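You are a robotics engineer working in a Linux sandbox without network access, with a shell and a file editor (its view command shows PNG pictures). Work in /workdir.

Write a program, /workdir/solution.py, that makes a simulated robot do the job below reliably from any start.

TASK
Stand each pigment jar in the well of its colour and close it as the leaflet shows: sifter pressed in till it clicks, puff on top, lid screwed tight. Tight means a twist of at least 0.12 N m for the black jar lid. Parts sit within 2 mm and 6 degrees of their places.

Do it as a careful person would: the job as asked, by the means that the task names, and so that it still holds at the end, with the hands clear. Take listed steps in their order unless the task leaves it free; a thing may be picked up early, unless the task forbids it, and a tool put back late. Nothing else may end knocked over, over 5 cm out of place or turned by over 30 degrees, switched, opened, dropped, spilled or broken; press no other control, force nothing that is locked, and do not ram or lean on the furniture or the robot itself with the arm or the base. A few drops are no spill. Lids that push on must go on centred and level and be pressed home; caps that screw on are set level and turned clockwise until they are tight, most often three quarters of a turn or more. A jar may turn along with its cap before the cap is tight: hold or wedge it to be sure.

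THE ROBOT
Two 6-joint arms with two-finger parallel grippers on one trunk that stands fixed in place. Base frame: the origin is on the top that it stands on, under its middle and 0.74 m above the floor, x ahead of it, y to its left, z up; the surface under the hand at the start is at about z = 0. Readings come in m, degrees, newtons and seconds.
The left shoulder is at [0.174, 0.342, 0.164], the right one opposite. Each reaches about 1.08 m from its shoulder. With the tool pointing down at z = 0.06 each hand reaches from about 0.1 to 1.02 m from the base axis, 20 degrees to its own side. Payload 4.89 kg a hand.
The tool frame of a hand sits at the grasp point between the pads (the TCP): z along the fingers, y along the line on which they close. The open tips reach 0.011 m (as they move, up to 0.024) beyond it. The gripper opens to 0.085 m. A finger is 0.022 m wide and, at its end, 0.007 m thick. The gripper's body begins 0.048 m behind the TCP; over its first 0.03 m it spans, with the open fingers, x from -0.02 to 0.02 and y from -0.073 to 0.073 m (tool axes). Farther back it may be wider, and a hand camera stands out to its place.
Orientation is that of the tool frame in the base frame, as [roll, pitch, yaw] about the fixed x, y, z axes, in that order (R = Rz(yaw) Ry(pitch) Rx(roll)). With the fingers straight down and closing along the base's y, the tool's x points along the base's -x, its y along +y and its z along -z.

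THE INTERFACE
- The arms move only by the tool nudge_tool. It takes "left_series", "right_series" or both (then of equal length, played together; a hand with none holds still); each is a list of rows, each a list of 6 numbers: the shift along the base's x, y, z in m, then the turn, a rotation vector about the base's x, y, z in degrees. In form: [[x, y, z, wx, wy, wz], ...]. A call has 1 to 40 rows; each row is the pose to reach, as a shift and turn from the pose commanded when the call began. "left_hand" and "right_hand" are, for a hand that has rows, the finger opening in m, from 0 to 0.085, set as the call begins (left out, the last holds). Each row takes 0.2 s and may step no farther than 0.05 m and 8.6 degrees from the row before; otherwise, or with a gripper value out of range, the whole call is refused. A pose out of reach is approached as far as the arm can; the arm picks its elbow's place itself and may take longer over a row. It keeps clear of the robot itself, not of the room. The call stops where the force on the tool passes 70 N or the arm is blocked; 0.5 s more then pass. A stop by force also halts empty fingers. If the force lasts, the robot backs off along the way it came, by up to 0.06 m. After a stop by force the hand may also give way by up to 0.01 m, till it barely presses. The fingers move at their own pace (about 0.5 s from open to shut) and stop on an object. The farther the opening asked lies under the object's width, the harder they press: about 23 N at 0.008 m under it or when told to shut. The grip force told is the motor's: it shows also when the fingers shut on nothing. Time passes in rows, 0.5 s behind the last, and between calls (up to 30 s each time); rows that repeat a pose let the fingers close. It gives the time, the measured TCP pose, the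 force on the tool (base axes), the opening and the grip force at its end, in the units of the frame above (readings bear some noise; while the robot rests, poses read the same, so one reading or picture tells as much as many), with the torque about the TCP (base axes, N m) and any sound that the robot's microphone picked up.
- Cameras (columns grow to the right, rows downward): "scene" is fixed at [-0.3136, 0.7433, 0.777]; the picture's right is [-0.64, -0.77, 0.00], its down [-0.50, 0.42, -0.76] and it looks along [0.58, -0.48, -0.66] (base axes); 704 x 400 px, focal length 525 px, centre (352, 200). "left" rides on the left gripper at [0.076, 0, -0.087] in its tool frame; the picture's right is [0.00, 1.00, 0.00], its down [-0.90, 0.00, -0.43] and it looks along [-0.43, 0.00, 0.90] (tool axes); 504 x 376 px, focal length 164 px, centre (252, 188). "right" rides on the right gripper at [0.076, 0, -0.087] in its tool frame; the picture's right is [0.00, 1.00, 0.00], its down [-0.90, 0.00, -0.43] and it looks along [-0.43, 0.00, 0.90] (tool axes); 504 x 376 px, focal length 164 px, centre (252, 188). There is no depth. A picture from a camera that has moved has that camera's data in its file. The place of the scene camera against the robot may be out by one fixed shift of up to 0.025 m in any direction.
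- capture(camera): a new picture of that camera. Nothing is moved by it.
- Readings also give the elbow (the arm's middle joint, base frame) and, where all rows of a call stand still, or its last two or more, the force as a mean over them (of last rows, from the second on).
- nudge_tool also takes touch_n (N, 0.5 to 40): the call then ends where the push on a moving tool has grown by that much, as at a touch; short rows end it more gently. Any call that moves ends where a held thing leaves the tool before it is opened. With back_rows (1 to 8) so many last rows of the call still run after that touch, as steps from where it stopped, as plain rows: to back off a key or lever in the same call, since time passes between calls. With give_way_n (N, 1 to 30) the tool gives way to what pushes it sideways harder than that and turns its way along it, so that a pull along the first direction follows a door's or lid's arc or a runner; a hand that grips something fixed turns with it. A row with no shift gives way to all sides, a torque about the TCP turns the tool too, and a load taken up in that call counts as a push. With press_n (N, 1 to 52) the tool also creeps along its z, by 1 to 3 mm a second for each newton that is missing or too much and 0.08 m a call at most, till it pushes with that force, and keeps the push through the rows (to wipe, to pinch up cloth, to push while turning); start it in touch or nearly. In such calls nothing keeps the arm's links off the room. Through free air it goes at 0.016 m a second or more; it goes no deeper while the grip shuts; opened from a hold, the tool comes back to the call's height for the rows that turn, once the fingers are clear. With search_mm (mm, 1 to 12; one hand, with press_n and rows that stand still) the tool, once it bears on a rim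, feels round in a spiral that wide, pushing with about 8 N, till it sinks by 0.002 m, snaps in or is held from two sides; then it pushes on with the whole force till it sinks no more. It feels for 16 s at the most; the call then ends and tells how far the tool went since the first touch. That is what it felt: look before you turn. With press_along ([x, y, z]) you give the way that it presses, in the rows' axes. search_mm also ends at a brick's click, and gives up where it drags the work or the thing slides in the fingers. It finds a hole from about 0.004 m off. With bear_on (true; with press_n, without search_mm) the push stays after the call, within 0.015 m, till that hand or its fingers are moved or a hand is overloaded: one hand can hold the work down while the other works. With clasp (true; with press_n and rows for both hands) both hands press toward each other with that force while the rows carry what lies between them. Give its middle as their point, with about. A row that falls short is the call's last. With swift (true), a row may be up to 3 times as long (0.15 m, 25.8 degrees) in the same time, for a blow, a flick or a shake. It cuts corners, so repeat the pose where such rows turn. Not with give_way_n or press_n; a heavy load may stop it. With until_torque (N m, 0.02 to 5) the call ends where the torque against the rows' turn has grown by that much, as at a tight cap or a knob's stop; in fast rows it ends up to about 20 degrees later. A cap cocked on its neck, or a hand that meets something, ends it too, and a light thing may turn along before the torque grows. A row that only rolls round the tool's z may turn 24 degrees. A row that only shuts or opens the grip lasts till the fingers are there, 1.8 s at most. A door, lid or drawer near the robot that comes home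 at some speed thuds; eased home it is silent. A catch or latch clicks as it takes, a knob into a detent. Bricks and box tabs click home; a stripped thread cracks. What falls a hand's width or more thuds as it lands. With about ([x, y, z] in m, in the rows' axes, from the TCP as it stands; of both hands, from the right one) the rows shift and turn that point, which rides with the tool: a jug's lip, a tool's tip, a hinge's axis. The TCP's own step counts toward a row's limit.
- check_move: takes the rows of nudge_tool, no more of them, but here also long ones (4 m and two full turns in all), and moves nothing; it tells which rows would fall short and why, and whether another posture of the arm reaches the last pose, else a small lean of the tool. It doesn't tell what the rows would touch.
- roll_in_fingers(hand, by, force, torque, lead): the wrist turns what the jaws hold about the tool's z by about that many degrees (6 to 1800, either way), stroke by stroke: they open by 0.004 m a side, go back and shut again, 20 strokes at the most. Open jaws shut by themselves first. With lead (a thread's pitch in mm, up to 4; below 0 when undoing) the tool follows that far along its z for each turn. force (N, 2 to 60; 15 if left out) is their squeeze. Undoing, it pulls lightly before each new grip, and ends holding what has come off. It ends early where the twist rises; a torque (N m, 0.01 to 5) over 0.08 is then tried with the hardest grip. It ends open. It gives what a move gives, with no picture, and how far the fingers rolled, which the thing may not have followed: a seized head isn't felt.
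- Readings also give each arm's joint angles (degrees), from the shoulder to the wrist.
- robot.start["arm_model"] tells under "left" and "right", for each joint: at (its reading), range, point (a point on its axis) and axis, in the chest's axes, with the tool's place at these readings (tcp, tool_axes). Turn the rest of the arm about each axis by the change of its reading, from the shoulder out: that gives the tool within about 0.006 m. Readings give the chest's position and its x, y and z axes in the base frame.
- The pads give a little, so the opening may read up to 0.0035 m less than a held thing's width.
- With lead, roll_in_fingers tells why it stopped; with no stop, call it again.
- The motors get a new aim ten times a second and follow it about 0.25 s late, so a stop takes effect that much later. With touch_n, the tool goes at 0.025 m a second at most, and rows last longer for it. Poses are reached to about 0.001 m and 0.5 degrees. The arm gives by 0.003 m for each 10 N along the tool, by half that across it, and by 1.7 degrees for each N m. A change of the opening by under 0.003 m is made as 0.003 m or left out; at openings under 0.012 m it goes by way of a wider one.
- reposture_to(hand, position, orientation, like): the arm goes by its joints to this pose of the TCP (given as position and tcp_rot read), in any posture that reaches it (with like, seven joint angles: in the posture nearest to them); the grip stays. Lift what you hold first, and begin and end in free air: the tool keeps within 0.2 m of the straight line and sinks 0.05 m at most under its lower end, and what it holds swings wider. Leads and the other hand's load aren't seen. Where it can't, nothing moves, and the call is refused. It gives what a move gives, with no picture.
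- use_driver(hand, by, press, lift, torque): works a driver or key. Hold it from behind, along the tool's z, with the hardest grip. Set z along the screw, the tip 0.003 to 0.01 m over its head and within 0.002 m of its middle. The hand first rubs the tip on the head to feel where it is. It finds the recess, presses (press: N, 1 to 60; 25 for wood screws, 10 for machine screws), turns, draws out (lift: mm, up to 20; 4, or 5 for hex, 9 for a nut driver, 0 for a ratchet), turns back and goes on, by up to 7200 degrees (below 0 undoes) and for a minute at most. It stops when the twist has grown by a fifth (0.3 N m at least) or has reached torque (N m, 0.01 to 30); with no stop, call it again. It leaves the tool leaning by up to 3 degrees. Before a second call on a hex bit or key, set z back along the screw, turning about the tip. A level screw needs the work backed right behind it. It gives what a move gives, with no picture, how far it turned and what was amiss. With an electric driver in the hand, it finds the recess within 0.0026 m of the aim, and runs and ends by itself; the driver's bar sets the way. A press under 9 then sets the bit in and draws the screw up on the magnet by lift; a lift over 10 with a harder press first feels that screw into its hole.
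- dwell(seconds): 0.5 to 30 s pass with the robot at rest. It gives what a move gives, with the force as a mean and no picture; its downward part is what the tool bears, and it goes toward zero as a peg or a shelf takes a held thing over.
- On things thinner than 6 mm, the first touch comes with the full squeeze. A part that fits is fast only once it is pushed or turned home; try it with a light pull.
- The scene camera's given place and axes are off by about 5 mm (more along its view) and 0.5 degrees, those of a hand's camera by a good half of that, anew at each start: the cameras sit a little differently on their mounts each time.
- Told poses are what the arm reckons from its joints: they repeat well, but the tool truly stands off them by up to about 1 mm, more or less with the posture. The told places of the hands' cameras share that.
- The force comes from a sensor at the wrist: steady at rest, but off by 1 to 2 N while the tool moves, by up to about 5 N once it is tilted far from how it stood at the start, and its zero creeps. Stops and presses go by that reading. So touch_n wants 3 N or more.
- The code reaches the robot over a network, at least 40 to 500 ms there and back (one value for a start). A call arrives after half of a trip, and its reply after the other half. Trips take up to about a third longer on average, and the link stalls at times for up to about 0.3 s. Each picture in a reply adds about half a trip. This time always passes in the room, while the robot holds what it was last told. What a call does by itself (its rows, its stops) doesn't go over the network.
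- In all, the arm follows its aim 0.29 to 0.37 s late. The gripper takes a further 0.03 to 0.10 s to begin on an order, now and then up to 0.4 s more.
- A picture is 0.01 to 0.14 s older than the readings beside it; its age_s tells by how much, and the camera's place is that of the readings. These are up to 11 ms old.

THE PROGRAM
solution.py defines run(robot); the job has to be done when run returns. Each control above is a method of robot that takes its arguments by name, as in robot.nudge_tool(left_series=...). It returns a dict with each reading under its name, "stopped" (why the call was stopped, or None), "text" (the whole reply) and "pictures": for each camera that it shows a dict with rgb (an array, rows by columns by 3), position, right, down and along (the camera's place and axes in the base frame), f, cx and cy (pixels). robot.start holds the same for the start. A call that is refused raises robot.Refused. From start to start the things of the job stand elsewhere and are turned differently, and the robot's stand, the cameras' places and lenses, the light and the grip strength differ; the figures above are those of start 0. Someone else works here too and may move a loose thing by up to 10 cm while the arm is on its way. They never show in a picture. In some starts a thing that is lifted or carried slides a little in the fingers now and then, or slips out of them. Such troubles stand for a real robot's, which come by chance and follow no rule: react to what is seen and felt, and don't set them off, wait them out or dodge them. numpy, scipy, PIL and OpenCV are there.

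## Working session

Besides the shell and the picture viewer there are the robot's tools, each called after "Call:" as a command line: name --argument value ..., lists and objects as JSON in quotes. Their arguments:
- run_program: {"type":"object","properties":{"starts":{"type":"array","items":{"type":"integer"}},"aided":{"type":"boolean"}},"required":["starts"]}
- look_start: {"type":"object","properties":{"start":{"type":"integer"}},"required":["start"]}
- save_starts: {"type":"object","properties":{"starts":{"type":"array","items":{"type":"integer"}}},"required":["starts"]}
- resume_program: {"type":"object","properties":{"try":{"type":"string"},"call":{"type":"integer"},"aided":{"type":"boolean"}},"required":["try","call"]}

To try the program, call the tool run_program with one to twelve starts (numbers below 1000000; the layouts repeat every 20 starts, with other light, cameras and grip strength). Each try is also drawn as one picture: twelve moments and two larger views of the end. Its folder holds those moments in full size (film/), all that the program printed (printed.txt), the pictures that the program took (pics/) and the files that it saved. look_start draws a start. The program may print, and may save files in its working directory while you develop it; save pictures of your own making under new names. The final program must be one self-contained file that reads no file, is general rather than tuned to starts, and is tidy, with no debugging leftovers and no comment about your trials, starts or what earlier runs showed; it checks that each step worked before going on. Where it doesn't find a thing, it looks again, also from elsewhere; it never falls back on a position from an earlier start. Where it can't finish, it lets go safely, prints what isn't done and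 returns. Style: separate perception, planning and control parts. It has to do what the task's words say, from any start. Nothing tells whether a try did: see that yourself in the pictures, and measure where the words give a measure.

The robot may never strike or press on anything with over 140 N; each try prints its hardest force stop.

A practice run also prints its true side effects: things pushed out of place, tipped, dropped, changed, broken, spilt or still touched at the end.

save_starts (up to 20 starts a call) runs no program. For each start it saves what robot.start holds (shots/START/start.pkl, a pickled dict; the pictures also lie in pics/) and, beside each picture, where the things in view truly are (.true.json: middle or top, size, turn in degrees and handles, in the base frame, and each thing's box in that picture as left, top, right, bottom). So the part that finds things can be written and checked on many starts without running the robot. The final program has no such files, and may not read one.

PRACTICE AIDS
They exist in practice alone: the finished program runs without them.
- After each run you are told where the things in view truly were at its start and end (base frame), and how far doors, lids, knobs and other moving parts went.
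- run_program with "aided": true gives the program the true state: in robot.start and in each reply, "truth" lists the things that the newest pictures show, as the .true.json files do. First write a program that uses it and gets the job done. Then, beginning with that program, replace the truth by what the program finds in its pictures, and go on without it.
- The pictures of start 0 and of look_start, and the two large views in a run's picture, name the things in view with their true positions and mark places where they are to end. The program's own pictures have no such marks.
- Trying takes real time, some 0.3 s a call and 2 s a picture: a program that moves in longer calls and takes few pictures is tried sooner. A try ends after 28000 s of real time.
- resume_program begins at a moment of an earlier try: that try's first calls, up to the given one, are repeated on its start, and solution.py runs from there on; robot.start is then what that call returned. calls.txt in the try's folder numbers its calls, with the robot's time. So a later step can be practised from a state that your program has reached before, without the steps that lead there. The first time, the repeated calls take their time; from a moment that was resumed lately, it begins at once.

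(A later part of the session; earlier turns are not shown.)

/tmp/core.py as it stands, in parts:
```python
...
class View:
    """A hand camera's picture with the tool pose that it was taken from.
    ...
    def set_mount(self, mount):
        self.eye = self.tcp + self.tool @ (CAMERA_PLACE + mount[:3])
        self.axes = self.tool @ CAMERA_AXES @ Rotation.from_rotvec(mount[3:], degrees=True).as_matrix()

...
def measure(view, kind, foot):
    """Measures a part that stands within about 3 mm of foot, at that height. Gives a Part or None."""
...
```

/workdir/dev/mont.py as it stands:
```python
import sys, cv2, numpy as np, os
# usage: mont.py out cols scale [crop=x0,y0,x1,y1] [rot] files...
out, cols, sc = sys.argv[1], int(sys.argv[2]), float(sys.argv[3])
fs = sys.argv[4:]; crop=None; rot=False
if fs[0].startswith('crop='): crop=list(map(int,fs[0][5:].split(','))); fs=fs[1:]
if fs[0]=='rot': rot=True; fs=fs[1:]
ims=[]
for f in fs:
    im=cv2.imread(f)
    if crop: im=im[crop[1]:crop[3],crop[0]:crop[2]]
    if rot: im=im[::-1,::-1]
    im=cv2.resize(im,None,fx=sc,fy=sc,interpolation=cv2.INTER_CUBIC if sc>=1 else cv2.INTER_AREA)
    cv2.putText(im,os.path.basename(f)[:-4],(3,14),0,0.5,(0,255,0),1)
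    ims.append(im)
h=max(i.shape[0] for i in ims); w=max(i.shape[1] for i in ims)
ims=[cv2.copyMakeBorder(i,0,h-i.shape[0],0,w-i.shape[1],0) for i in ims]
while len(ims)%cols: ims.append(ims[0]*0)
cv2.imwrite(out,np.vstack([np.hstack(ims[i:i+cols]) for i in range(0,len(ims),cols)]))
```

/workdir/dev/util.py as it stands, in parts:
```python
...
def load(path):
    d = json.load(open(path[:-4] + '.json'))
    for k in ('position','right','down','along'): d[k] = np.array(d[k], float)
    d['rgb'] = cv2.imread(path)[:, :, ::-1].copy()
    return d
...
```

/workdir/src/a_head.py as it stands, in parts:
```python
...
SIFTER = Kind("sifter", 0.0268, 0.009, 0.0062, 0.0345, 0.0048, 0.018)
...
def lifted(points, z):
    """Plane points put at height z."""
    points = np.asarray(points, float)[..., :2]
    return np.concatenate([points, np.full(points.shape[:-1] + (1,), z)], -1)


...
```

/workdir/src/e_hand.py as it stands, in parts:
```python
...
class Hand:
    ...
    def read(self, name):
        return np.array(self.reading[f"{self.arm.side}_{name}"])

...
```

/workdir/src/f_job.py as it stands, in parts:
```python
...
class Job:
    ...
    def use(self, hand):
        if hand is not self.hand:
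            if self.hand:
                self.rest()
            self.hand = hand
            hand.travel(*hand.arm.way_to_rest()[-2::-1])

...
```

Call:
run_program --starts '[0]' --aided true

```text
start 0: the program ran to its end; ended at 1833 s after 902 calls; force stops 0; side effects: none; picture: runs/013_start0/film.png
truly, at the start (base frame, m): jar block middle [0.346, 0.17, 0.01], turned -15.0 degrees; red pigment jar middle [0.258, 0.506, 0.018], turned -90.0 degrees; sponge puff middle [0.351, -0.027, 0.012], turned -91.0 degrees; yellow pigment jar middle [0.196, 0.543, 0.018], turned -90.0 degrees; sponge puff middle [0.351, -0.102, 0.012], turned -91.0 degrees; teal pigment jar middle [0.259, 0.431, 0.018], turned -90.0 degrees; sponge puff middle [0.35, -0.177, 0.012], turned -91.0 degrees; purple pigment jar middle [0.197, 0.393, 0.018], turned -90.0 degrees; sponge puff middle [0.413, -0.065, 0.012], turned -91.0 degrees; pink pigment jar middle [0.197, 0.468, 0.018], turned -90.0 degrees; sponge puff middle [0.412, -0.14, 0.012], turned -91.0 degrees; white sifter middle [0.326, 0.544, 0.009], turned -90.0 degrees; black jar lid middle [0.221, -0.026, 0.015], turned -91.0 degrees; white sifter middle [0.327, 0.469, 0.009], turned -90.0 degrees; black jar lid middle [0.221, -0.101, 0.015], turned -91.0 degrees; white sifter middle [0.327, 0.394, 0.009], turned -90.0 degrees
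truly, at the end (base frame, m): jar block middle [0.346, 0.17, 0.01], turned -15.0 degrees; red pigment jar middle [0.294, 0.216, 0.024], turned -107.0 degrees; yellow pigment jar middle [0.354, 0.2, 0.024], turned -107.0 degrees; sponge puff middle [0.414, 0.183, 0.043], turned -91.0 degrees; teal pigment jar middle [0.414, 0.184, 0.024], turned -105.0 degrees; purple pigment jar middle [0.308, 0.148, 0.024], turned -107.0 degrees; pink pigment jar middle [0.368, 0.132, 0.024], turned -107.0 degrees; black jar lid middle [0.294, 0.216, 0.039], turned -47.0 degrees; black jar lid middle [0.308, 0.148, 0.039], turned -63.0 degrees; black jar lid middle [0.22, -0.176, 0.015], turned -91.0 degrees; black jar lid middle [0.354, 0.2, 0.039], turned -62.0 degrees; white sifter middle [0.414, 0.184, 0.038], turned -165.0 degrees; black jar lid middle [0.368, 0.132, 0.039], turned -63.0 degrees; right pigment jar tray middle [0.313, -0.102, 0.007], turned -91.0 degrees
Not done: teal jar, no puff (the well does not look as it should).
calls 902 pics 142 robot s 1833 cpu 48 setbacks 6
```

```bash
cd /workdir; cut -c1-200 runs/013_start0/trace.txt | grep -v "choose\|triangulate" | head -150
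```

```text
   5   18.3 calibrate_camera
   5   18.3 seek_block
  29   53.8    calibrate [[view11, [Block(0.3484 0.1704 y-14.7), arr, arr]], [view14, [Block(0.3485 0.1704 y-14.7), arr, arr]], [view17, [Block(0.3462 0.1680 y-14.7), arr, arr]], [view20, [Block(0.346
  29   53.8 survey Pose(0.3800 -0.1300 0.1700 y0 l12)
  33   72.3 calibrate_camera
  33   72.3 seek_block
  57  105.9    calibrate [[view39, [Block(0.3459 0.1746 y-14.5), arr, arr]], [view42, [Block(0.3461 0.1750 y-14.5), arr, arr]], [view45, [Block(0.3494 0.1683 y-14.5), arr, arr]], [view48, [Block(0.351
  57  105.9 survey Pose(0.3800 0.4600 0.1700 y0 l12)
  59  111.8 bring jar 0
  65  123.6    approach redjar(0.2584 0.5057 0.0040 y0) Pose(0.2605 0.5057 0.0364 y0 l10) -> [redjar(0.2583 0.5059 0.0040 y1), Pose(0.2604 0.5059 0.0364 y1 l10)]
  65  123.6 take redjar(0.2583 0.5059 0.0040 y1) Pose(0.2604 0.5059 0.0364 y1 l10)
  72  138.3    recognise view72 0 0 -> [0.2938 0.2158]
  72  138.3 set_down [0.2938 0.2158 0.0102] Pose(0.2971 0.2115 0.0426 y-15 l10) 0.0193
  78  150.7    set [-0.0001  0.0003 -0.    ] True 0.0010
  83  157.1    recognise view83 0 1 -> [0.2939 0.2158]
  83  157.1 bring jar 1
  84  157.1    CHECK left hand would fall short: row 6, 7, 8, 9, 10, 11, 12, 13, 14, 15, 16 (row 6: the arm would meet the robot's body; short by 0.016 m and 4.0 degrees; another posture of t
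  91  167.9    approach yellowjar(0.1960 0.5426 0.0040 y0) Pose(0.2001 0.5426 0.0364 y0 l20) -> [yellowjar(0.1960 0.5430 0.0040 y1), Pose(0.2001 0.5431 0.0364 y1 l20)]
  91  167.9 take yellowjar(0.1960 0.5430 0.0040 y1) Pose(0.2001 0.5431 0.0364 y1 l20)
 100  186.5    recognise view100 1 0 -> [0.3536 0.2004]
 100  186.5 set_down [0.3536 0.2004 0.0102] Pose(0.3577 0.1992 0.0426 y-15 l20) 0.0193
 106  198.6    set [ 0.0001 -0.0003  0.    ] True 0.0019
 111  204.7    recognise view111 1 1 -> [0.3533 0.2006]
 111  204.7 bring jar 2
 117  213.1    approach tealjar(0.2593 0.4305 0.0040 y0) Pose(0.2624 0.4305 0.0364 y0 l15) -> [tealjar(0.2595 0.4307 0.0040 y0), Pose(0.2625 0.4307 0.0364 y0 l15)]
 117  213.1 take tealjar(0.2595 0.4307 0.0040 y0) Pose(0.2625 0.4307 0.0364 y0 l15)
 126  231.0    recognise view126 2 0 -> [0.4137 0.1844]
 126  231.0 set_down [0.4137 0.1844 0.0102] Pose(0.4166 0.1840 0.0426 y-15 l15) 0.0193
 132  243.2    set [ 0.0006 -0.0002  0.0002] True 0.0014
 137  249.5    recognise view137 2 1 -> [0.4136 0.184 ]
 137  249.5 bring jar 3
 143  257.9    approach purplejar(0.1977 0.3925 0.0040 y1) Pose(0.2037 0.3926 0.0365 y1 l30) -> [purplejar(0.1974 0.3927 0.0040 y1), Pose(0.2033 0.3928 0.0365 y1 l30)]
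 143  257.9 take purplejar(0.1974 0.3927 0.0040 y1) Pose(0.2033 0.3928 0.0365 y1 l30)
 152  275.5    recognise view152 3 0 -> None
 152  275.5 seek_block
 156  280.9 set_down [0.3079 0.1484 0.0102] Pose(0.3138 0.1463 0.0427 y-15 l30) 0.0193
 162  293.3    set [ 0.0002 -0.0001  0.0001] True 0.0014
 167  299.2    recognise view167 3 1 -> [0.3075 0.1489]
 167  299.2 bring jar 4
 173  307.8    approach pinkjar(0.1972 0.4675 0.0040 y0) Pose(0.2022 0.4675 0.0364 y0 l25) -> [pinkjar(0.1969 0.4676 0.0040 y0), Pose(0.2020 0.4676 0.0364 y0 l25)]
 173  307.8 take pinkjar(0.1969 0.4676 0.0040 y0) Pose(0.2020 0.4676 0.0364 y0 l25)
 182  326.2    recognise view182 4 0 -> [0.3679 0.1324]
 182  326.2 set_down [0.3679 0.1324 0.0102] Pose(0.3727 0.1314 0.0426 y-15 l25) 0.0193
 189  339.7    set [0.0005 0.     0.0002] True 0.0017
 194  345.5    recognise view194 4 1 -> [0.3676 0.1319]
 194  345.5 bring sifter 0
 200  354.7    approach sifter(0.3277 0.3939 0.0040 y0) Pose(0.3277 0.3939 0.0322 y30 l0) -> [sifter(0.3276 0.3940 0.0040 y0), Pose(0.3276 0.3940 0.0322 y30 l0)]
 200  354.7 take sifter(0.3276 0.3940 0.0040 y0) Pose(0.3276 0.3940 0.0322 y30 l0)
 209  371.8    recognise view209 0 1 -> [0.2938 0.216 ]
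 209  371.8 set_down [0.2938 0.216  0.0345] Pose(0.2936 0.2159 0.0627 y345 l0) 0.0380
 215  383.0    set [ 0.0003  0.     -0.    ] True -0.0001
 220  389.1    recognise view220 0 2 -> [0.2933 0.2155]
 220  389.1 press 0
 224  392.3    recognise view224 0 2 -> [0.2934 0.2156]
 228  401.9    TEXT heard: snap | stopped in row 12 (left hand): the force on the tool changed by as much as was asked; the commanded pose now lies on the row's line, as far along as the tool got
 228  401.9    press -0.0015 3.8000 heard: snap
 229  403.4 bring sifter 1
 236  414.0    approach sifter(0.3881 0.5069 0.0040 y0) Pose(0.3881 0.5069 0.0322 y45 l0) -> [sifter(0.3884 0.5070 0.0040 y0), Pose(0.3884 0.5070 0.0322 y45 l0)]
 236  414.0 take sifter(0.3884 0.5070 0.0040 y0) Pose(0.3884 0.5070 0.0322 y45 l0)
 243  428.9    recognise view243 1 1 -> [0.3533 0.2004]
 243  428.9 set_down [0.3533 0.2004 0.0345] Pose(0.3536 0.2002 0.0627 y345 l0) 0.0380
 248  438.8    set [-0.0001 -0.      0.    ] True -0.0004
 253  445.1    recognise view253 1 2 -> [0.3538 0.1999]
 253  445.1 press 1
 257  448.3    recognise view257 1 2 -> [0.3535 0.2   ]
 259  454.7    TEXT heard: snap | stopped in row 12 (left hand): the force on the tool changed by as much as was asked; the commanded pose now lies on the row's line, as far along as the tool got
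 259  454.7    press -0.0015 3.4000 heard: snap
 260  456.3 bring sifter 2
 267  466.2    approach sifter(0.3892 0.4320 0.0040 y0) Pose(0.3892 0.4320 0.0322 y30 l0) -> [sifter(0.3893 0.4317 0.0040 y0), Pose(0.3893 0.4317 0.0322 y30 l0)]
 267  466.2 take sifter(0.3893 0.4317 0.0040 y0) Pose(0.3893 0.4317 0.0322 y30 l0)
 276  484.2    recognise view276 2 1 -> [0.4134 0.1841]
 276  484.2 set_down [0.4134 0.1841 0.0345] Pose(0.4135 0.1846 0.0627 y315 l0) 0.0380
 282  495.7    set [-0.0001 -0.      0.    ] True -0.0004
 287  502.0    recognise view287 2 2 -> [0.4129 0.1838]
 287  502.0 press 2
 291  506.4    recognise view291 2 2 -> [0.4132 0.1839]
 295  516.0    TEXT heard: snap | stopped in row 12 (left hand): the force on the tool changed by as much as was asked; the commanded pose now lies on the row's line, as far along as the tool got
 295  516.0    press -0.0014 2.9000 heard: snap
 296  517.6 bring sifter 3
 303  528.4    approach sifter(0.3260 0.5438 0.0040 y0) Pose(0.3260 0.5438 0.0322 y45 l0) -> [sifter(0.3261 0.5437 0.0040 y0), Pose(0.3261 0.5437 0.0322 y45 l0)]
 303  528.4 take sifter(0.3261 0.5437 0.0040 y0) Pose(0.3261 0.5437 0.0322 y45 l0)
 312  547.0    recognise view312 3 1 -> [0.3073 0.1487]
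 312  547.0 set_down [0.3073 0.1487 0.0345] Pose(0.3079 0.1481 0.0627 y330 l0) 0.0380
 318  558.0    set [ 0.0113  0.0022 -0.    ] True 0.0019
 323  564.0    recognise view323 3 2 -> [0.3078 0.1478]
 323  564.0 press 3
 327  567.2    recognise view327 3 2 -> [0.3075 0.1479]
 329  573.7    TEXT heard: snap | stopped in row 12 (left hand): the force on the tool changed by as much as was asked; the commanded pose now lies on the row's line, as far along as the tool got
 329  573.7    press -0.0014 2.6000 heard: snap
 330  575.3 bring sifter 4
 337  585.9    approach sifter(0.3269 0.4687 0.0040 y0) Pose(0.3269 0.4687 0.0322 y45 l0) -> [sifter(0.3268 0.4688 0.0040 y0), Pose(0.3268 0.4688 0.0322 y45 l0)]
 337  585.9 take sifter(0.3268 0.4688 0.0040 y0) Pose(0.3268 0.4688 0.0322 y45 l0)
 345  602.7    recognise view345 4 1 -> [0.3677 0.132 ]
 345  602.7 set_down [0.3677 0.132  0.0345] Pose(0.3676 0.1319 0.0627 y330 l0) 0.0380
 351  614.2    set [ 0.006   0.0013 -0.    ] True -0.0002
 356  620.5    recognise view356 4 2 -> [0.3674 0.1321]
 356  620.5 press 4
 360  623.9    recognise view360 4 2 -> [0.3673 0.1324]
 364  633.6    TEXT heard: snap | stopped in row 12 (left hand): the force on the tool changed by as much as was asked; the commanded pose now lies on the row's line, as far along as the tool got
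 364  633.6    press -0.0015 2.8000 heard: snap
 365  635.2 bring puff 0
 372  644.8    approach puff(0.3510 -0.0278 0.0080 y0) Pose(0.3510 -0.0278 0.0347 y315 l0) -> [puff(0.3511 -0.0268 0.0080 y0), Pose(0.3511 -0.0268 0.0347 y315 l0)]
 372  644.8 take puff(0.3511 -0.0268 0.0080 y0) Pose(0.3511 -0.0268 0.0347 y315 l0)
 381  661.5    recognise view381 0 3 -> [0.2933 0.2155]
 381  661.5 set_down [0.2933 0.2155 0.039 ] Pose(0.2934 0.2156 0.0657 y345 l0) 0.0435
 387  673.1    set None True 0.0001
 392  679.2    recognise view392 0 4 -> [0.2932 0.2153]
 392  679.2 bring puff 1
 399  690.2    approach puff(0.4123 -0.0645 0.0080 y0) Pose(0.4123 -0.0645 0.0347 y285 l0) -> [puff(0.4127 -0.0650 0.0080 y0), Pose(0.4127 -0.0650 0.0347 y285 l0)]
 399  690.2 take puff(0.4127 -0.0650 0.0080 y0) Pose(0.4127 -0.0650 0.0347 y285 l0)
 408  707.4    recognise view408 1 3 -> [0.3538 0.1995]
 408  707.4 set_down [0.3538 0.1995 0.039 ] Pose(0.3535 0.2000 0.0657 y345 l0) 0.0435
 414  718.8    set None True 0.0008
 419  725.1    recognise view419 1 4 -> [0.354 0.2  ]
 419  725.1 bring puff 2
 425  734.6    approach puff(0.3511 -0.1016 0.0080 y0) Pose(0.3511 -0.1016 0.0347 y315 l0) -> [puff(0.3505 -0.1020 0.0080 y0), Pose(0.3505 -0.1020 0.0347 y315 l0)]
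 425  734.6 take puff(0.3505 -0.1020 0.0080 y0) Pose(0.3505 -0.1020 0.0347 y315 l0)
 432  748.7    recognise view432 2 3 -> [0.4133 0.184 ]
 432  748.7 set_down [0.4133 0.184  0.039 ] Pose(0.4132 0.1839 0.0657 y315 l0) 0.0435
 435  755.6 !! SETBACK in set_down the part slipped out of the fingers
 435  755.6 let_go
 437  759.4 bring puff 2
 443  768.0    approach puff(0.4116 -0.1396 0.0080 y0) Pose(0.4116 -0.1396 0.0347 y315 l0) -> [puff(0.4120 -0.1401 0.0080 y0), Pose(0.4120 -0.1401 0.0347 y315 l0)]
 443  768.0 take puff(0.4120 -0.1401 0.0080 y0) Pose(0.4120 -0.1401 0.0347 y315 l0)
 452  785.5    recognise view452 2 3 -> None
 452  785.5 seek_block
 456  791.2 !! SETBACK in bring the well does not look as it should
 456  791.2 let_go
 456  791.2 put_back
 461  806.5 bring puff 2
 467  812.8    approach puff(0.4120 -0.1401 0.0080 y0) Pose(0.4120 -0.1401 0.0347 y315 l0) -> [puff(0.4124 -0.1410 0.0080 y0), Pose(0.4124 -0.1410 0.0347 y315 l0)]
 467  812.8 take puff(0.4124 -0.1410 0.0080 y0) Pose(0.4124 -0.1410 0.0347 y315 l0)
 475  828.6    recognise view475 2 3 -> None
 475  828.6 seek_block
 479  834.3 !! SETBACK in bring the well does not look as it should
 479  834.3 let_go
 479  834.3 put_back
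 484  849.6 bring puff 2
 490  856.0    approach puff(0.4124 -0.1410 0.0080 y0) Pose(0.4124 -0.1410 0.0347 y315 l0) -> [puff(0.4124 -0.1409 0.0080 y0), Pose(0.4124 -0.1409 0.0347 y315 l0)]
 490  856.0 take puff(0.4124 -0.1409 0.0080 y0) Pose(0.4124 -0.1409 0.0347 y315 l0)
 499  873.4    recognise view499 2 3 -> None
 499  873.4 seek_block
 503  879.1 !! SETBACK in bring the well does not look as it should
 503  879.1 let_go
 503  879.1 put_back
 508  894.1 bring puff 2
 514  900.7    approach puff(0.4124 -0.1409 0.0080 y0) Pose(0.4124 -0.1409 0.0347 y315 l0) -> [puff(0.4123 -0.1412 0.0080 y0), Pose(0.4123 -0.1412 0.0347 y315 l0)]
 514  900.7 take puff(0.4123 -0.1412 0.0080 y0) Pose(0.4123 -0.1412 0.0347 y315 l0)
 521  915.7    recognise view521 2 3 -> None
 521  915.7 seek_block
```

View /workdir/runs/013_start0/film.png

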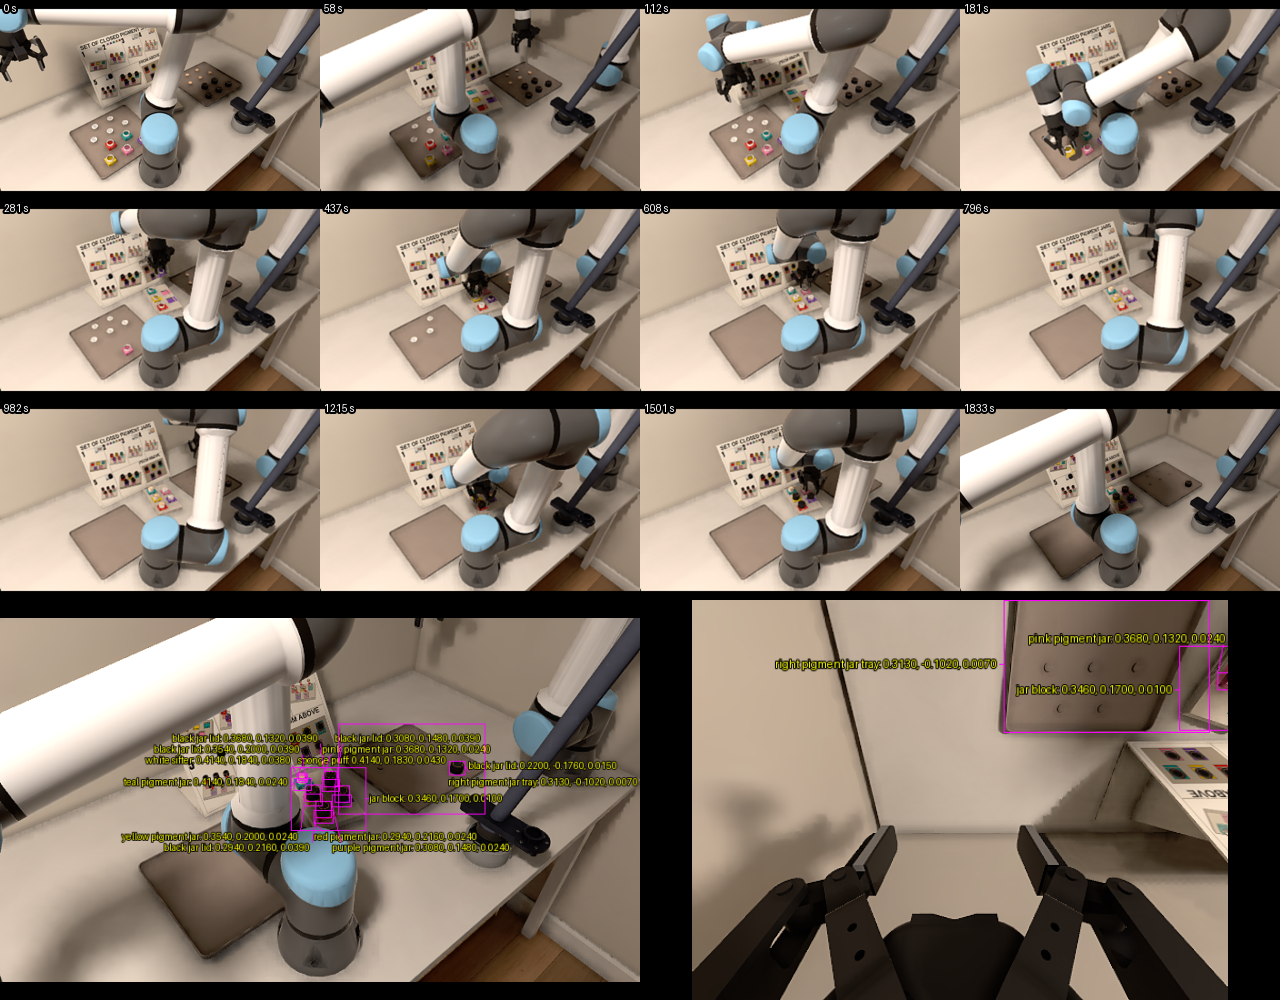

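```bash
cd /workdir && cut -c1-160 runs/013_start0/trace.txt | grep -v "choose\|triangulate" | awk '/bring lid 0/{p=1} p' | head -42; cat > dev/calls.py <<'EOF'
import pickle,sys,numpy as np
np.set_printoptions(suppress=True,linewidth=200,precision=4)
D=pickle.load(open(sys.argv[1]+'/log.pkl','rb')); a,b=int(sys.argv[2]),int(sys.argv[3])
for e in D['log']:
    if a<=e['n']<=b:
        o=e['out']
        if e['name']=='capture':
            v=[v for v in D['views'] if v['n']==e['n']][0]
            print(e['n'],'capture',[(t['name'][:9],t['centre'],t['tilt']) for t in o.get('truth',[]) if np.hypot(*(np.array(t['centre'][:2])-v['tcp'][:2]))<(float(sys.argv[4]) if len(sys.argv)>4 else .02)]); continue
        if e['name']=='check_move': continue
        s='left' if any(k.startswith('left') for k in e['args']) else 'right'
        k={x:y for x,y in e['args'].items() if 'series' not in x}
        print(e['n'],o['t'],len(e['args'].get(s+'_series',[])),k,o[s+'_position'],o[s+'_tcp_rot'],'F',o[s+'_ft_force'],'T',o[s+'_torque'][2],'w',o[s+'_width'],o[s+'_grip_force'],(o['stopped'] or '')[:60])
EOF
python dev/calls.py runs/013_start0 425 437; python dev/calls.py runs/013_start0 312 320 ; ls runs/013_start0/pics | sed -n '1,12p' | tr '\n' ' '
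```

```text
 604 1064.4 bring lid 0
 611 1074.7    approach lid(0.2213 -0.0261 0.0040 y0) Pose(0.2213 -0.0261 0.0364 y300 l0) -> [lid(0.2212 -0.0259 0.0040 y0), Pose(0.2212 -0.0259 0.0364 y300 l0)
 611 1074.7 take lid(0.2212 -0.0259 0.0040 y0) Pose(0.2212 -0.0259 0.0364 y300 l0)
 620 1091.7    recognise view620 0 4 -> [0.2932 0.2157]
 620 1091.7 set_down [0.2932 0.2157 0.0345] Pose(0.2935 0.2163 0.0669 y345 l0) 0.0470
 626 1104.3    set [ 0.0001 -0.      0.    ] True 0.0001
 631 1110.6    recognise view631 0 5 -> [0.294 0.216]
 631 1110.6 screw 0
 641 1143.5    stroke 280.1000 280.1000 0.0300 -0.0011
 648 1172.2    stroke 279.7998 559.8998 0.0200 -0.0023
 655 1200.3    stroke 280.1000 839.9998 0.0200 -0.0043
 662 1226.8    TEXT stopped in row 29 (left hand): the torque grew by the amount asked; the commanded pose is now the measured one
 663 1228.3       tighten 222.3014 0.0100
 664 1229.9       tighten 224.8014 0.0900
 665 1231.5       tighten 227.1007 0.1300
 666 1233.1       tighten 229.7014 0.1400
 667 1234.7       tighten 232.3019 0.1600
 668 1236.3       tighten 234.7017 0.1800
 669 1237.8       tighten 237.1024 0.1900
 670 1239.5       tighten 239.4030 0.1900
 671 1241.1       tighten 242.2030 0.2000
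 672 1242.7       tighten 243.0009 0.2000
 673 1244.2       tighten 244.1014 0.2100
 674 1245.8       tighten 245.0014 0.2000
 675 1247.4       tighten 246.1014 0.2200
 676 1249.0       tighten 246.7014 0.3300
 676 1249.0    stroke 246.7014 1086.7012 0.3300 -0.0054
 681 1255.0    recognise view681 0 6 -> [0.2936 0.216 ]
 681 1255.0 bring lid 1
 687 1264.7    approach lid(0.2831 -0.0639 0.0040 y0) Pose(0.2831 -0.0639 0.0364 y315 l0) -> [lid(0.2828 -0.0639 0.0040 y0), Pose(0.2828 -0.0639 0.0364 y315 l0)
 687 1264.7 take lid(0.2828 -0.0639 0.0040 y0) Pose(0.2828 -0.0639 0.0364 y315 l0)
 696 1282.0    recognise view696 1 4 -> [0.3543 0.1998]
 696 1282.0 set_down [0.3543 0.1998 0.0345] Pose(0.3535 0.2006 0.0669 y345 l0) 0.0470
 702 1294.5    set [-0.0001  0.      0.    ] True 0.0002
 707 1301.0    recognise view707 1 5 -> [0.3543 0.1992]
 707 1301.0 screw 1
 717 1333.8    stroke 280.0021 280.0021 0.0300 -0.0014
 724 1364.5    stroke 280.0990 560.1010 0.0200 -0.0029
 731 1395.6    stroke 279.8005 839.9016 0.0200 -0.0042
 738 1422.7    TEXT stopped in row 30 (left hand): the torque grew by the amount asked; the commanded pose is now the measured one
 739 1424.3       tighten 224.5005 -0.0100
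 740 1425.9       tighten 227.0012 0.0500
425 capture [('sponge pu', [0.351, -0.102, 0.012], 0)]
426 737.0 4 {} [0.3503, -0.1019, 0.0636] [-179.9, -0.2, 134.9] F [-0.2, -0.3, -0.3] T 0.01 w 0.0303 0.0 
427 740.4 12 {'touch_n': 3.5} [0.3503, -0.1022, 0.0347] [-179.9, -0.2, 134.9] F [-0.4, -0.4, -0.1] T 0.03 w 0.0303 0.0 
428 742.5 5 {'left_hand': 0.017} [0.3503, -0.1022, 0.0349] [-179.9, -0.2, 134.9] F [-0.1, -0.5, 0.4] T 0.03 w 0.0187 3.7 
429 744.7 6 {} [0.3504, -0.102, 0.0989] [-179.9, -0.1, 134.9] F [0.3, -0.3, -0.7] T 0.02 w 0.0187 3.1 
431 748.7 13 {} [0.4563, 0.1407, 0.0981] [179.9, -0.1, 135.3] F [-0.2, -0.7, -0.1] T 0.02 w 0.0187 3.2 
432 capture [('sponge pu', [0.456, 0.141, 0.076], 1)]
433 752.1 8 {} [0.4133, 0.1838, 0.0755] [179.9, 0.0, 134.8] F [0.0, -0.6, 0.2] T 0.04 w 0.0187 3.4 
434 capture [('sponge pu', [0.413, 0.184, 0.053], 1), ('teal pigm', [0.413, 0.184, 0.024], 0)]
435 755.6 13 {'touch_n': 3.5} [0.4137, 0.1836, 0.0663] [179.9, 0.0, 134.8] F [-0.4, -0.8, 0.5] T 0.03 w 0.0173 14.7 stopped in row 11 (left hand): the force on the tool changed
436 757.4 3 {'left_hand': 0.0293} [0.4137, 0.1836, 0.0662] [179.9, 0.0, 134.8] F [-0.2, -0.7, 0.3] T 0.04 w 0.0296 0.0 
437 759.4 5 {} [0.4134, 0.1838, 0.1101] [179.9, 0.0, 134.8] F [-0.1, -0.3, -0.9] T 0.01 w 0.0296 0.1 
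312 capture [('white sif', [0.375, 0.11, 0.067], 0)]
313 550.2 8 {} [0.3064, 0.1488, 0.072] [-179.9, 0.0, 150.0] F [0.1, 0.2, 0.8] T 0.03 w 0.0258 22.5 
314 551.7 3 {} [0.3068, 0.1494, 0.072] [-180.0, 0.0, 150.0] F [-0.4, 0.0, 0.9] T 0.03 w 0.0258 22.7 
315 553.3 3 {} [0.307, 0.1481, 0.0721] [-179.9, 0.0, 150.1] F [-0.4, -0.1, 0.4] T 0.02 w 0.0258 22.7 
316 capture [('purple pi', [0.307, 0.149, 0.024], 0), ('white sif', [0.308, 0.148, 0.048], 0)]
317 556.3 12 {'touch_n': 3.5} [0.3071, 0.1481, 0.0654] [-180.0, 0.0, 150.1] F [-0.5, -0.4, 1.0] T 0.03 w 0.0258 22.3 stopped in row 8 (left hand): the force on the tool changed 
318 558.0 7 {'touch_n': 3.5} [0.3072, 0.148, 0.0653] [-180.0, 0.0, 150.1] F [-0.6, -0.6, 1.2] T 0.02 w 0.0258 22.5 stopped in row 4 (left hand): the force on the tool changed 
319 559.8 3 {'left_hand': 0.0368} [0.3072, 0.148, 0.0653] [-180.0, 0.0, 150.1] F [-0.6, -0.5, 0.7] T 0.02 w 0.0371 0.1 
320 561.5 4 {} [0.3067, 0.1483, 0.0912] [-179.9, 0.1, 150.1] F [-0.1, -0.7, -0.2] T 0.02 w 0.0371 0.0 
000_left.json 000_left.png 000_right.json 000_right.png 000_scene.json 000_scene.png 011_right.json 011_right.png 015_right.json 015_right.png 018_right.json 018_right.png 
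```

```bash
cd /workdir && cat > dev/views.py <<'EOF'
import pickle,glob,json,sys,warnings,os
warnings.filterwarnings('ignore')
exec(''.join(open(f).read() for f in sorted(glob.glob('/workdir/src/[a-d]_*.py'))))
np.set_printoptions(suppress=True,linewidth=200,precision=4)
def load_views(run):
    D=pickle.load(open(run+'/log.pkl','rb')); F=sorted([f for f in glob.glob(run+'/pics/*.png') if not os.path.basename(f).startswith('000')],key=lambda f:int(os.path.basename(f).split('_')[0]))
    assert len(F)==len(D['views']),(len(F),len(D['views']))
    for v,f in zip(D['views'],F): v['file']=f
    return D['views']
def mk(v):
    d=json.load(open(v['file'][:-4]+'.json')); d['rgb']=cv2.imread(v['file'])[:,:,::-1]
    return View(d,v['tcp'],v['mount'])
if __name__=='__main__':
    V=load_views(sys.argv[1]); print(' '.join(v['file'] for v in V if str(v['n']) in sys.argv[2:]))
EOF
python dev/mont.py /tmp/m.png 6 2.6 crop=197,170,307,290 $(python dev/views.py runs/013_start0 72 75 76 77 78 104 105 213 214 316 349 350 381 385 386 408 412 413 432 434 620 624 625)
python - <<'EOF'
import pickle,numpy as np,collections
D=pickle.load(open('/workdir/runs/013_start0/log.pkl','rb'))
prev=None;S=collections.defaultdict(list);T=collections.Counter();pt=0
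for e in D['log']:
    o=e['out']
    if e['name']!='nudge_tool': continue
    s='left' if 'left_series' in e['args'] else 'right'; R=np.array(e['args'][s+'_series'])
    k='touch' if 'touch_n' in e['args'] else 'stroke' if 'press_n' in e['args'] else 'corr' if len(R)==3 and np.ptp(R,axis=0).max()==0 and s+'_hand' not in e['args'] else 'move'
    T[k]+=o['t']-pt; pt=o['t']
    if prev and not o['stopped']:
        d=np.array(o[s+'_position'])-prev[s+'_position']-R[-1,:3]
        S[k].append([*d*1e3,np.linalg.norm(R[-1,:2])*1e3])
    prev=o
for k,v in S.items():
    v=np.array(v); print(k,len(v),round(T[k]),'xy err 50/90/100',np.percentile(np.hypot(v[:,0],v[:,1]),[50,90,100]).round(2),'asked',np.median(v[:,3]).round(2))
EOF
python dev/calls.py runs/013_start0 641 655
```

```text
move 370 1161 xy err 50/90/100 [0.32 0.69 1.12] asked 0.48
touch 29 242 xy err 50/90/100 [0.41 0.68 1.  ] asked 0.0
corr 161 257 xy err 50/90/100 [0.39 0.87 1.3 ] asked 0.36
stroke 12 174 xy err 50/90/100 [0.56 0.81 1.08] asked 0.0
641 1143.5 37 {'press_n': 4.0, 'until_torque': 0.07} [0.2935, 0.2158, 0.0658] [-179.8, 0.0, 24.5] F [-0.9, -0.1, 3.8] T 0.06 w 0.0337 22.5 
642 1145.1 3 {'left_hand': 0.045} [0.2935, 0.2158, 0.0653] [-179.8, 0.0, 24.5] F [0.2, -0.3, -0.3] T 0.03 w 0.0449 0.0 
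643 1154.1 40 {} [0.294, 0.2164, 0.0654] [179.9, 0.0, -84.3] F [0.0, -0.2, 0.2] T 0.03 w 0.0449 0.0 
644 1156.5 7 {} [0.2939, 0.2165, 0.0652] [179.8, 0.0, -56.0] F [-0.2, -0.5, 0.3] T 0.02 w 0.0449 0.0 
645 1158.1 3 {} [0.2938, 0.2149, 0.0652] [-179.7, 0.1, -55.5] F [0.1, -0.5, -0.3] T 0.03 w 0.0449 0.0 
646 1159.7 3 {} [0.2938, 0.2163, 0.0662] [180.0, -0.5, -56.0] F [0.1, -0.8, -0.4] T 0.03 w 0.0449 0.0 
647 1161.8 5 {'left_hand': 0.02} [0.2939, 0.2163, 0.0663] [180.0, -0.5, -56.0] F [0.4, -0.9, 0.5] T 0.03 w 0.034 22.8 
648 1172.2 37 {'press_n': 4.0, 'until_torque': 0.07} [0.2939, 0.2162, 0.0646] [-179.9, -0.1, 24.2] F [-1.1, -0.9, 4.0] T 0.05 w 0.034 22.7 
649 1173.8 3 {'left_hand': 0.045} [0.2946, 0.217, 0.0646] [-179.9, -0.1, 24.2] F [-0.1, -1.0, 0.4] T 0.03 w 0.0452 0.0 
650 1182.9 40 {} [0.2941, 0.2159, 0.0636] [179.7, -0.1, -84.2] F [0.2, -0.1, 0.0] T 0.04 w 0.0452 0.1 
651 1185.2 7 {} [0.2934, 0.215, 0.0644] [-179.7, 0.0, -56.2] F [-0.2, -0.8, 0.2] T 0.04 w 0.0452 0.1 
652 1186.9 3 {} [0.2942, 0.2168, 0.0634] [179.8, -0.2, -55.7] F [-0.2, -0.4, 0.2] T 0.04 w 0.0452 0.1 
653 1188.5 3 {} [0.2942, 0.2154, 0.0635] [179.8, -0.2, -55.7] F [-0.2, -0.3, 0.2] T 0.02 w 0.0452 0.1 
654 1190.7 5 {'left_hand': 0.02} [0.2939, 0.2153, 0.0644] [-179.7, 0.0, -55.7] F [0.0, -0.2, -0.3] T 0.04 w 0.0337 22.6 
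655 1200.3 37 {'press_n': 4.0, 'until_torque': 0.07} [0.2945, 0.2156, 0.0626] [-179.9, 0.0, 24.2] F [-0.5, -0.3, 3.4] T 0.04 w 0.0337 22.4 
```

View /tmp/m.png

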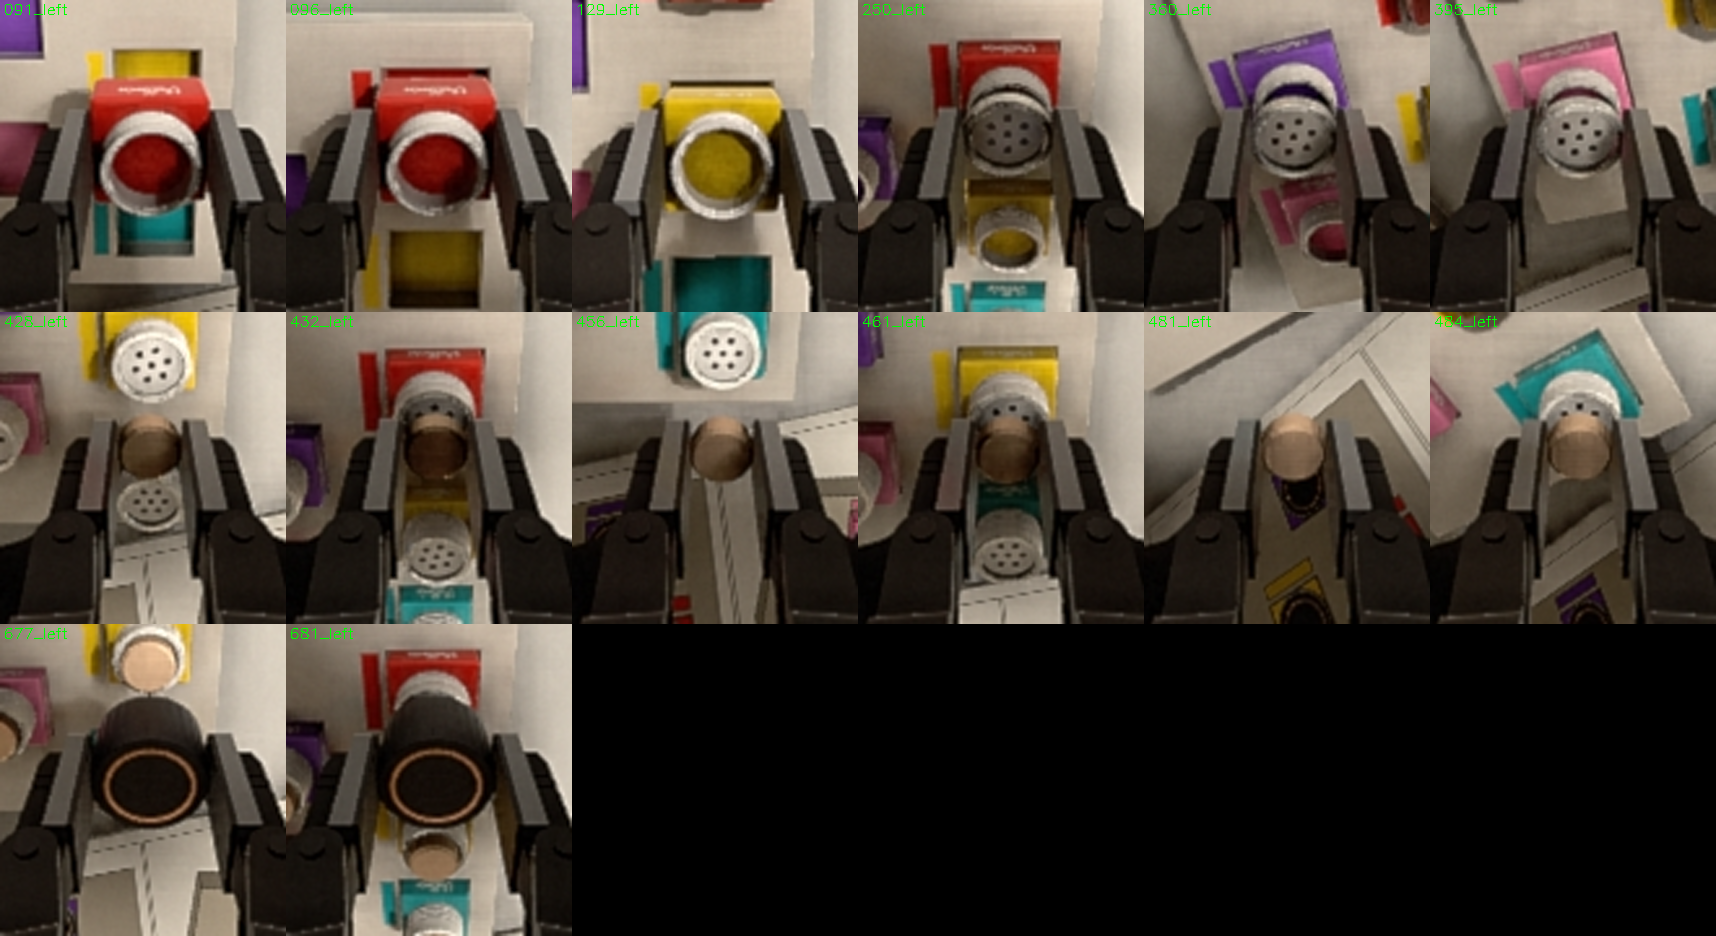

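```bash
cd /workdir && python - <<'EOF'
import pickle,numpy as np,collections
from scipy.spatial.transform import Rotation as R
np.set_printoptions(suppress=True,linewidth=200,precision=2)
D=pickle.load(open('/workdir/runs/013_start0/log.pkl','rb'))
cmd=None;seq=[];Q=[]
for e in D['log']:
    o=e['out']
    if e['name']!='nudge_tool' or 'left_series' not in e['args']: continue
    r=np.array(e['args']['left_series']); p=np.array(o['left_position']); q=R.from_euler('xyz',o['left_tcp_rot'],degrees=True)
    if cmd is None or o['stopped'] or 'press_n' in e['args']:
        cmd=p.copy(); cq=q
        if seq: Q.append(np.array(seq))
        seq=[]; continue
    cmd=cmd+r[-1,:3]; cq=R.from_rotvec(r[-1,3:],degrees=True)*cq
    seq.append([e['n'],len(r),np.linalg.norm(r[-1,:3])*1e3,np.linalg.norm(r[-1,3:]),*(p-cmd)*1e3,*(q*cq.inv()).as_rotvec(degrees=True)])
for s in Q[7:9]: print(s)
A=np.vstack([s[:,4:]-s[:,4:].mean(0) for s in Q if len(s)>8]); B=np.vstack([np.diff(s[:,4:],axis=0) for s in Q if len(s)>8])
print(A.std(0),B.std(0))
EOF
```

```text
[[229.     3.     9.5    0.    -0.1    0.    -0.6    0.     0.     0.  ]
 [231.     4.    16.6    0.    -0.8    0.1   -0.6    0.     0.     0.  ]
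 [233.    17.   376.    60.2   -1.32   0.08  -0.9   -0.35  -0.07  -0.2 ]
 [235.     6.    80.57   0.41  -0.72  -0.22  -0.4   -0.35   0.07   0.1 ]
 [237.     4.     0.67   0.33  -0.72  -0.12  -0.2   -0.35   0.21  -0.1 ]
 [238.    13.    31.9    0.    -0.62   0.18  -0.8   -0.35   0.21  -0.1 ]
 [239.     5.     0.     0.    -0.62   0.18  -0.8   -0.35   0.21  -0.1 ]
 [240.     6.    59.6    0.    -1.12  -0.22  -0.6   -0.35   0.21  -0.1 ]
 [242.    15.   328.89  59.8   -1.17   0.21  -0.8   -0.36   0.2   -0.1 ]
 [244.     8.    78.89   0.42  -0.89  -0.04  -0.8   -0.19   0.47  -0.1 ]
 [245.     3.     0.38   0.32  -0.71  -0.19  -0.8   -0.31   0.39  -0.1 ]]
[[249.     3.     0.39   0.     0.     0.    -0.39   0.     0.     0.  ]
 [250.     5.    29.5    0.    -0.1    0.1    0.21   0.     0.     0.  ]
 [252.     6.    75.86   0.14  -0.12  -0.46   0.01  -0.12  -0.07  -0.  ]
 [256.     4.     0.56   0.14  -0.14   0.28   0.01  -0.24  -0.14  -0.  ]
 [258.     8.    78.82   0.14  -0.27   0.25   0.21  -0.04   0.22  -0.  ]]
[0.26 0.26 0.25 0.12 0.14 0.16] [0.34 0.33 0.33 0.14 0.15 0.18]
```

```bash
cd /workdir && cat > /tmp/t.py <<'EOF'
import sys; sys.path.insert(0,'dev')
from views import *
run='runs/013_start0'; V={v['n']:v for v in load_views(run)}
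D=pickle.load(open(run+'/log.pkl','rb')); L={e['n']:e for e in D['log']}
def last(n):
    while L[n]['name']!='nudge_tool': n-=1
    return L[n]['out']
for a,b,xy in ((220,224,(.2933,.2155)),(253,257,(.3538,.1999)),(287,291,(.4129,.1838)),(323,327,(.3078,.1478)),(356,360,(.3674,.1321))):
    va,vb=mk(V[a]),mk(V[b]); f=lifted(xy,.0345)
    pa=measure(va,SIFTER,f).foot; pb=measure(vb,SIFTER,f).foot
    d=np.zeros(3); q=Rotation.identity()
    for n in range(a,b):
        if L[n]['name']=='nudge_tool':
            r=np.array(L[n]['args']['left_series'][-1]); d+=r[:3]; q=Rotation.from_rotvec(r[3:],degrees=True)*q
    ja,jb=[json.load(open(V[n]['file'][:-4]+'.json')) for n in(a,b)]
    rd=(Rotation.from_euler('xyz',last(b)['left_tcp_rot'],degrees=True)*Rotation.from_euler('xyz',last(a)['left_tcp_rot'],degrees=True).inv()).as_rotvec(degrees=True)
    print('cmd',d*1e3,q.as_rotvec(degrees=True).round(2),'| read',(vb.tcp-va.tcp)*1e3,rd.round(2),'| cam',((np.array(jb['position'])-ja['position'])*1e3).round(2),Rotation.from_matrix(vb.tool@va.tool.T).as_rotvec(degrees=True).round(2))
    vb.tcp=va.tcp+d; vb.tool=q.as_matrix()@va.tool; vb.set_mount(V[b]['mount']); pc=measure(vb,SIFTER,f).foot
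    print('    by reading',((pb-pa)*1e3)[:2].round(2),'by command',((pc-pa)*1e3)[:2].round(2))
EOF
python /tmp/t.py
```

```text
cmd [-1.05 -0.52 -0.4 ] [-0.12 -0.07  0.2 ] | read [-0.7 -0.7 -0.2] [0. 0. 0.] | cam [-0.8 -0.6 -0.1] [-0.01  0.01  0.01]
    by reading [-0.2  0. ] by command [-0.6 -0.2]
cmd [0.52 0.06 0.2 ] [0.12 0.07 0.  ] | read [0.5 0.8 0.2] [0. 0. 0.] | cam [0.6 0.7 0.2] [-0.   -0.01 -0.  ]
    by reading [0. 0.] by command [-0.2 -0.6]
cmd [17.22 43.07  0.2 ] [ 0.  0. 45.] | read [17.4 43.4  0.8] [-0.28  0.12 44.9 ] | cam [ -5.2 -10.1   0.6] [-0.34  0.12 44.84]
    by reading [0.2 0. ] by command [ 0.  -0.2]
cmd [ 0.02 -1.2  -0.1 ] [-0.05 -0.09 -0.1 ] | read [-0.1 -1.2  0. ] [0. 0. 0.] | cam [ 0.1 -1.5  0.1] [-0.01  0.    0.01]
    by reading [-0.2  0.2] by command [0.  0.4]
cmd [-0.46  0.16  0.  ] [-0.04  0.14  0.2 ] | read [-0.9  0.8 -0.1] [ 0.  -0.   0.5] | cam [-1.3  0.   0.1] [-0.    0.01  0.48]
    by reading [0.  0.2] by command [0.4 0. ]
```

```bash
cd /workdir && python - <<'EOF'
import pickle,numpy as np,collections
from scipy.spatial.transform import Rotation as R
np.set_printoptions(suppress=True,linewidth=200,precision=2)
D=pickle.load(open('/workdir/runs/013_start0/log.pkl','rb'))
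prev=None;X=[]
for e in D['log']:
    o=e['out']
    if e['name']!='nudge_tool': continue
    if 'left_series' in e['args'] and prev:
        r=np.array(e['args']['left_series'])
        if np.linalg.norm(r[-1,:3])<0.002 and np.linalg.norm(r[-1,3:])<1 and abs(o['left_ft_force'][2])<1.2 and abs(prev['left_ft_force'][2])<1.2 and 'touch_n' not in e['args']:
            X.append([*r[-1,:3]*1e3,*(np.array(o['left_position'])-prev['left_position'])*1e3,o['left_tcp_rot'][2],o['left_joint angles'][0]])
    prev=o
X=np.array(X); print(len(X)); print(X[np.abs(X[:,:3]).max(1)>0][:22])
import matplotlib; matplotlib.use('Agg'); import matplotlib.pyplot as P
f,a=P.subplots(1,4,figsize=(16,4)); j=np.random.randn(len(X),6)*.02
a[0].plot(X[:,3]+j[:,0],X[:,4]+j[:,1],'.'); a[0].set_title('dx dy')
for i in range(3): a[i+1].plot(X[:,i]+j[:,i],X[:,3+i]+j[:,3+i],'.'); a[i+1].grid()
P.savefig('/tmp/m.png',dpi=80)
EOF
```

```text
198
[[  -0.1    -0.08    0.      0.      0.      0.   -179.    -51.1 ]
 [  -0.04   -0.46   -0.3     0.1    -1.3    -1.1   165.4    15.3 ]
 [  -0.14    0.84    0.8    -0.1     1.1     0.6   165.4    15.3 ]
 [   0.      0.      0.27    0.      0.      0.    165.4    15.3 ]
 [  -0.64   -0.13    0.     -1.2    -0.2    -0.1  -179.1   -60.8 ]
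 [   0.56    0.07    0.1     1.4     0.5     0.   -178.8   -61.2 ]
 [  -0.84   -0.43    0.1    -1.2     0.      0.9  -179.1   -60.9 ]
 [  -0.53    0.23   -0.89   -0.4     0.2    -1.5   165.3    15.2 ]
 [  -0.13    0.03    0.61    0.2     0.1     1.    165.4    15.3 ]
 [   0.43   -0.72    0.      1.     -0.5    -0.1   179.9   -32.9 ]
 [  -0.57   -0.22    0.1    -0.9    -0.7    -0.1   179.9   -32.9 ]
 [   0.33    0.48    0.2     0.7     0.5     0.7  -179.5   -32.5 ]
 [  -0.2    -0.53   -0.69   -0.2    -0.1    -1.    165.6    15.1 ]
 [  -0.     -0.43    0.31   -0.5    -0.7    -0.1   165.6    15.2 ]
 [   0.      0.      0.27    0.      0.      0.    165.1    15.2 ]
 [  -0.36    0.03    0.      0.      0.      0.   -178.9   -24.8 ]
 [  -0.36    0.03    0.     -0.5    -0.6     0.2  -179.3   -25.3 ]
 [   0.14    0.63   -0.2    -0.4     1.4    -1.1  -178.9   -25.  ]
 [   0.51    0.24    0.2     1.8     0.1     0.1   165.2    23.  ]
 [  -1.29    0.14    0.1    -2.3     0.3     0.7   165.4    23.2 ]
 [  -0.14   -0.36    0.      0.1     0.     -0.1  -179.9   -43.5 ]
 [  -0.24   -0.36    0.1    -0.6    -0.5    -0.2  -179.9   -43.5 ]]Traceback (most recent call last):
  File "<stdin>", line 15, in <module>
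ModuleNotFoundError: No module named 'matplotlib'
```

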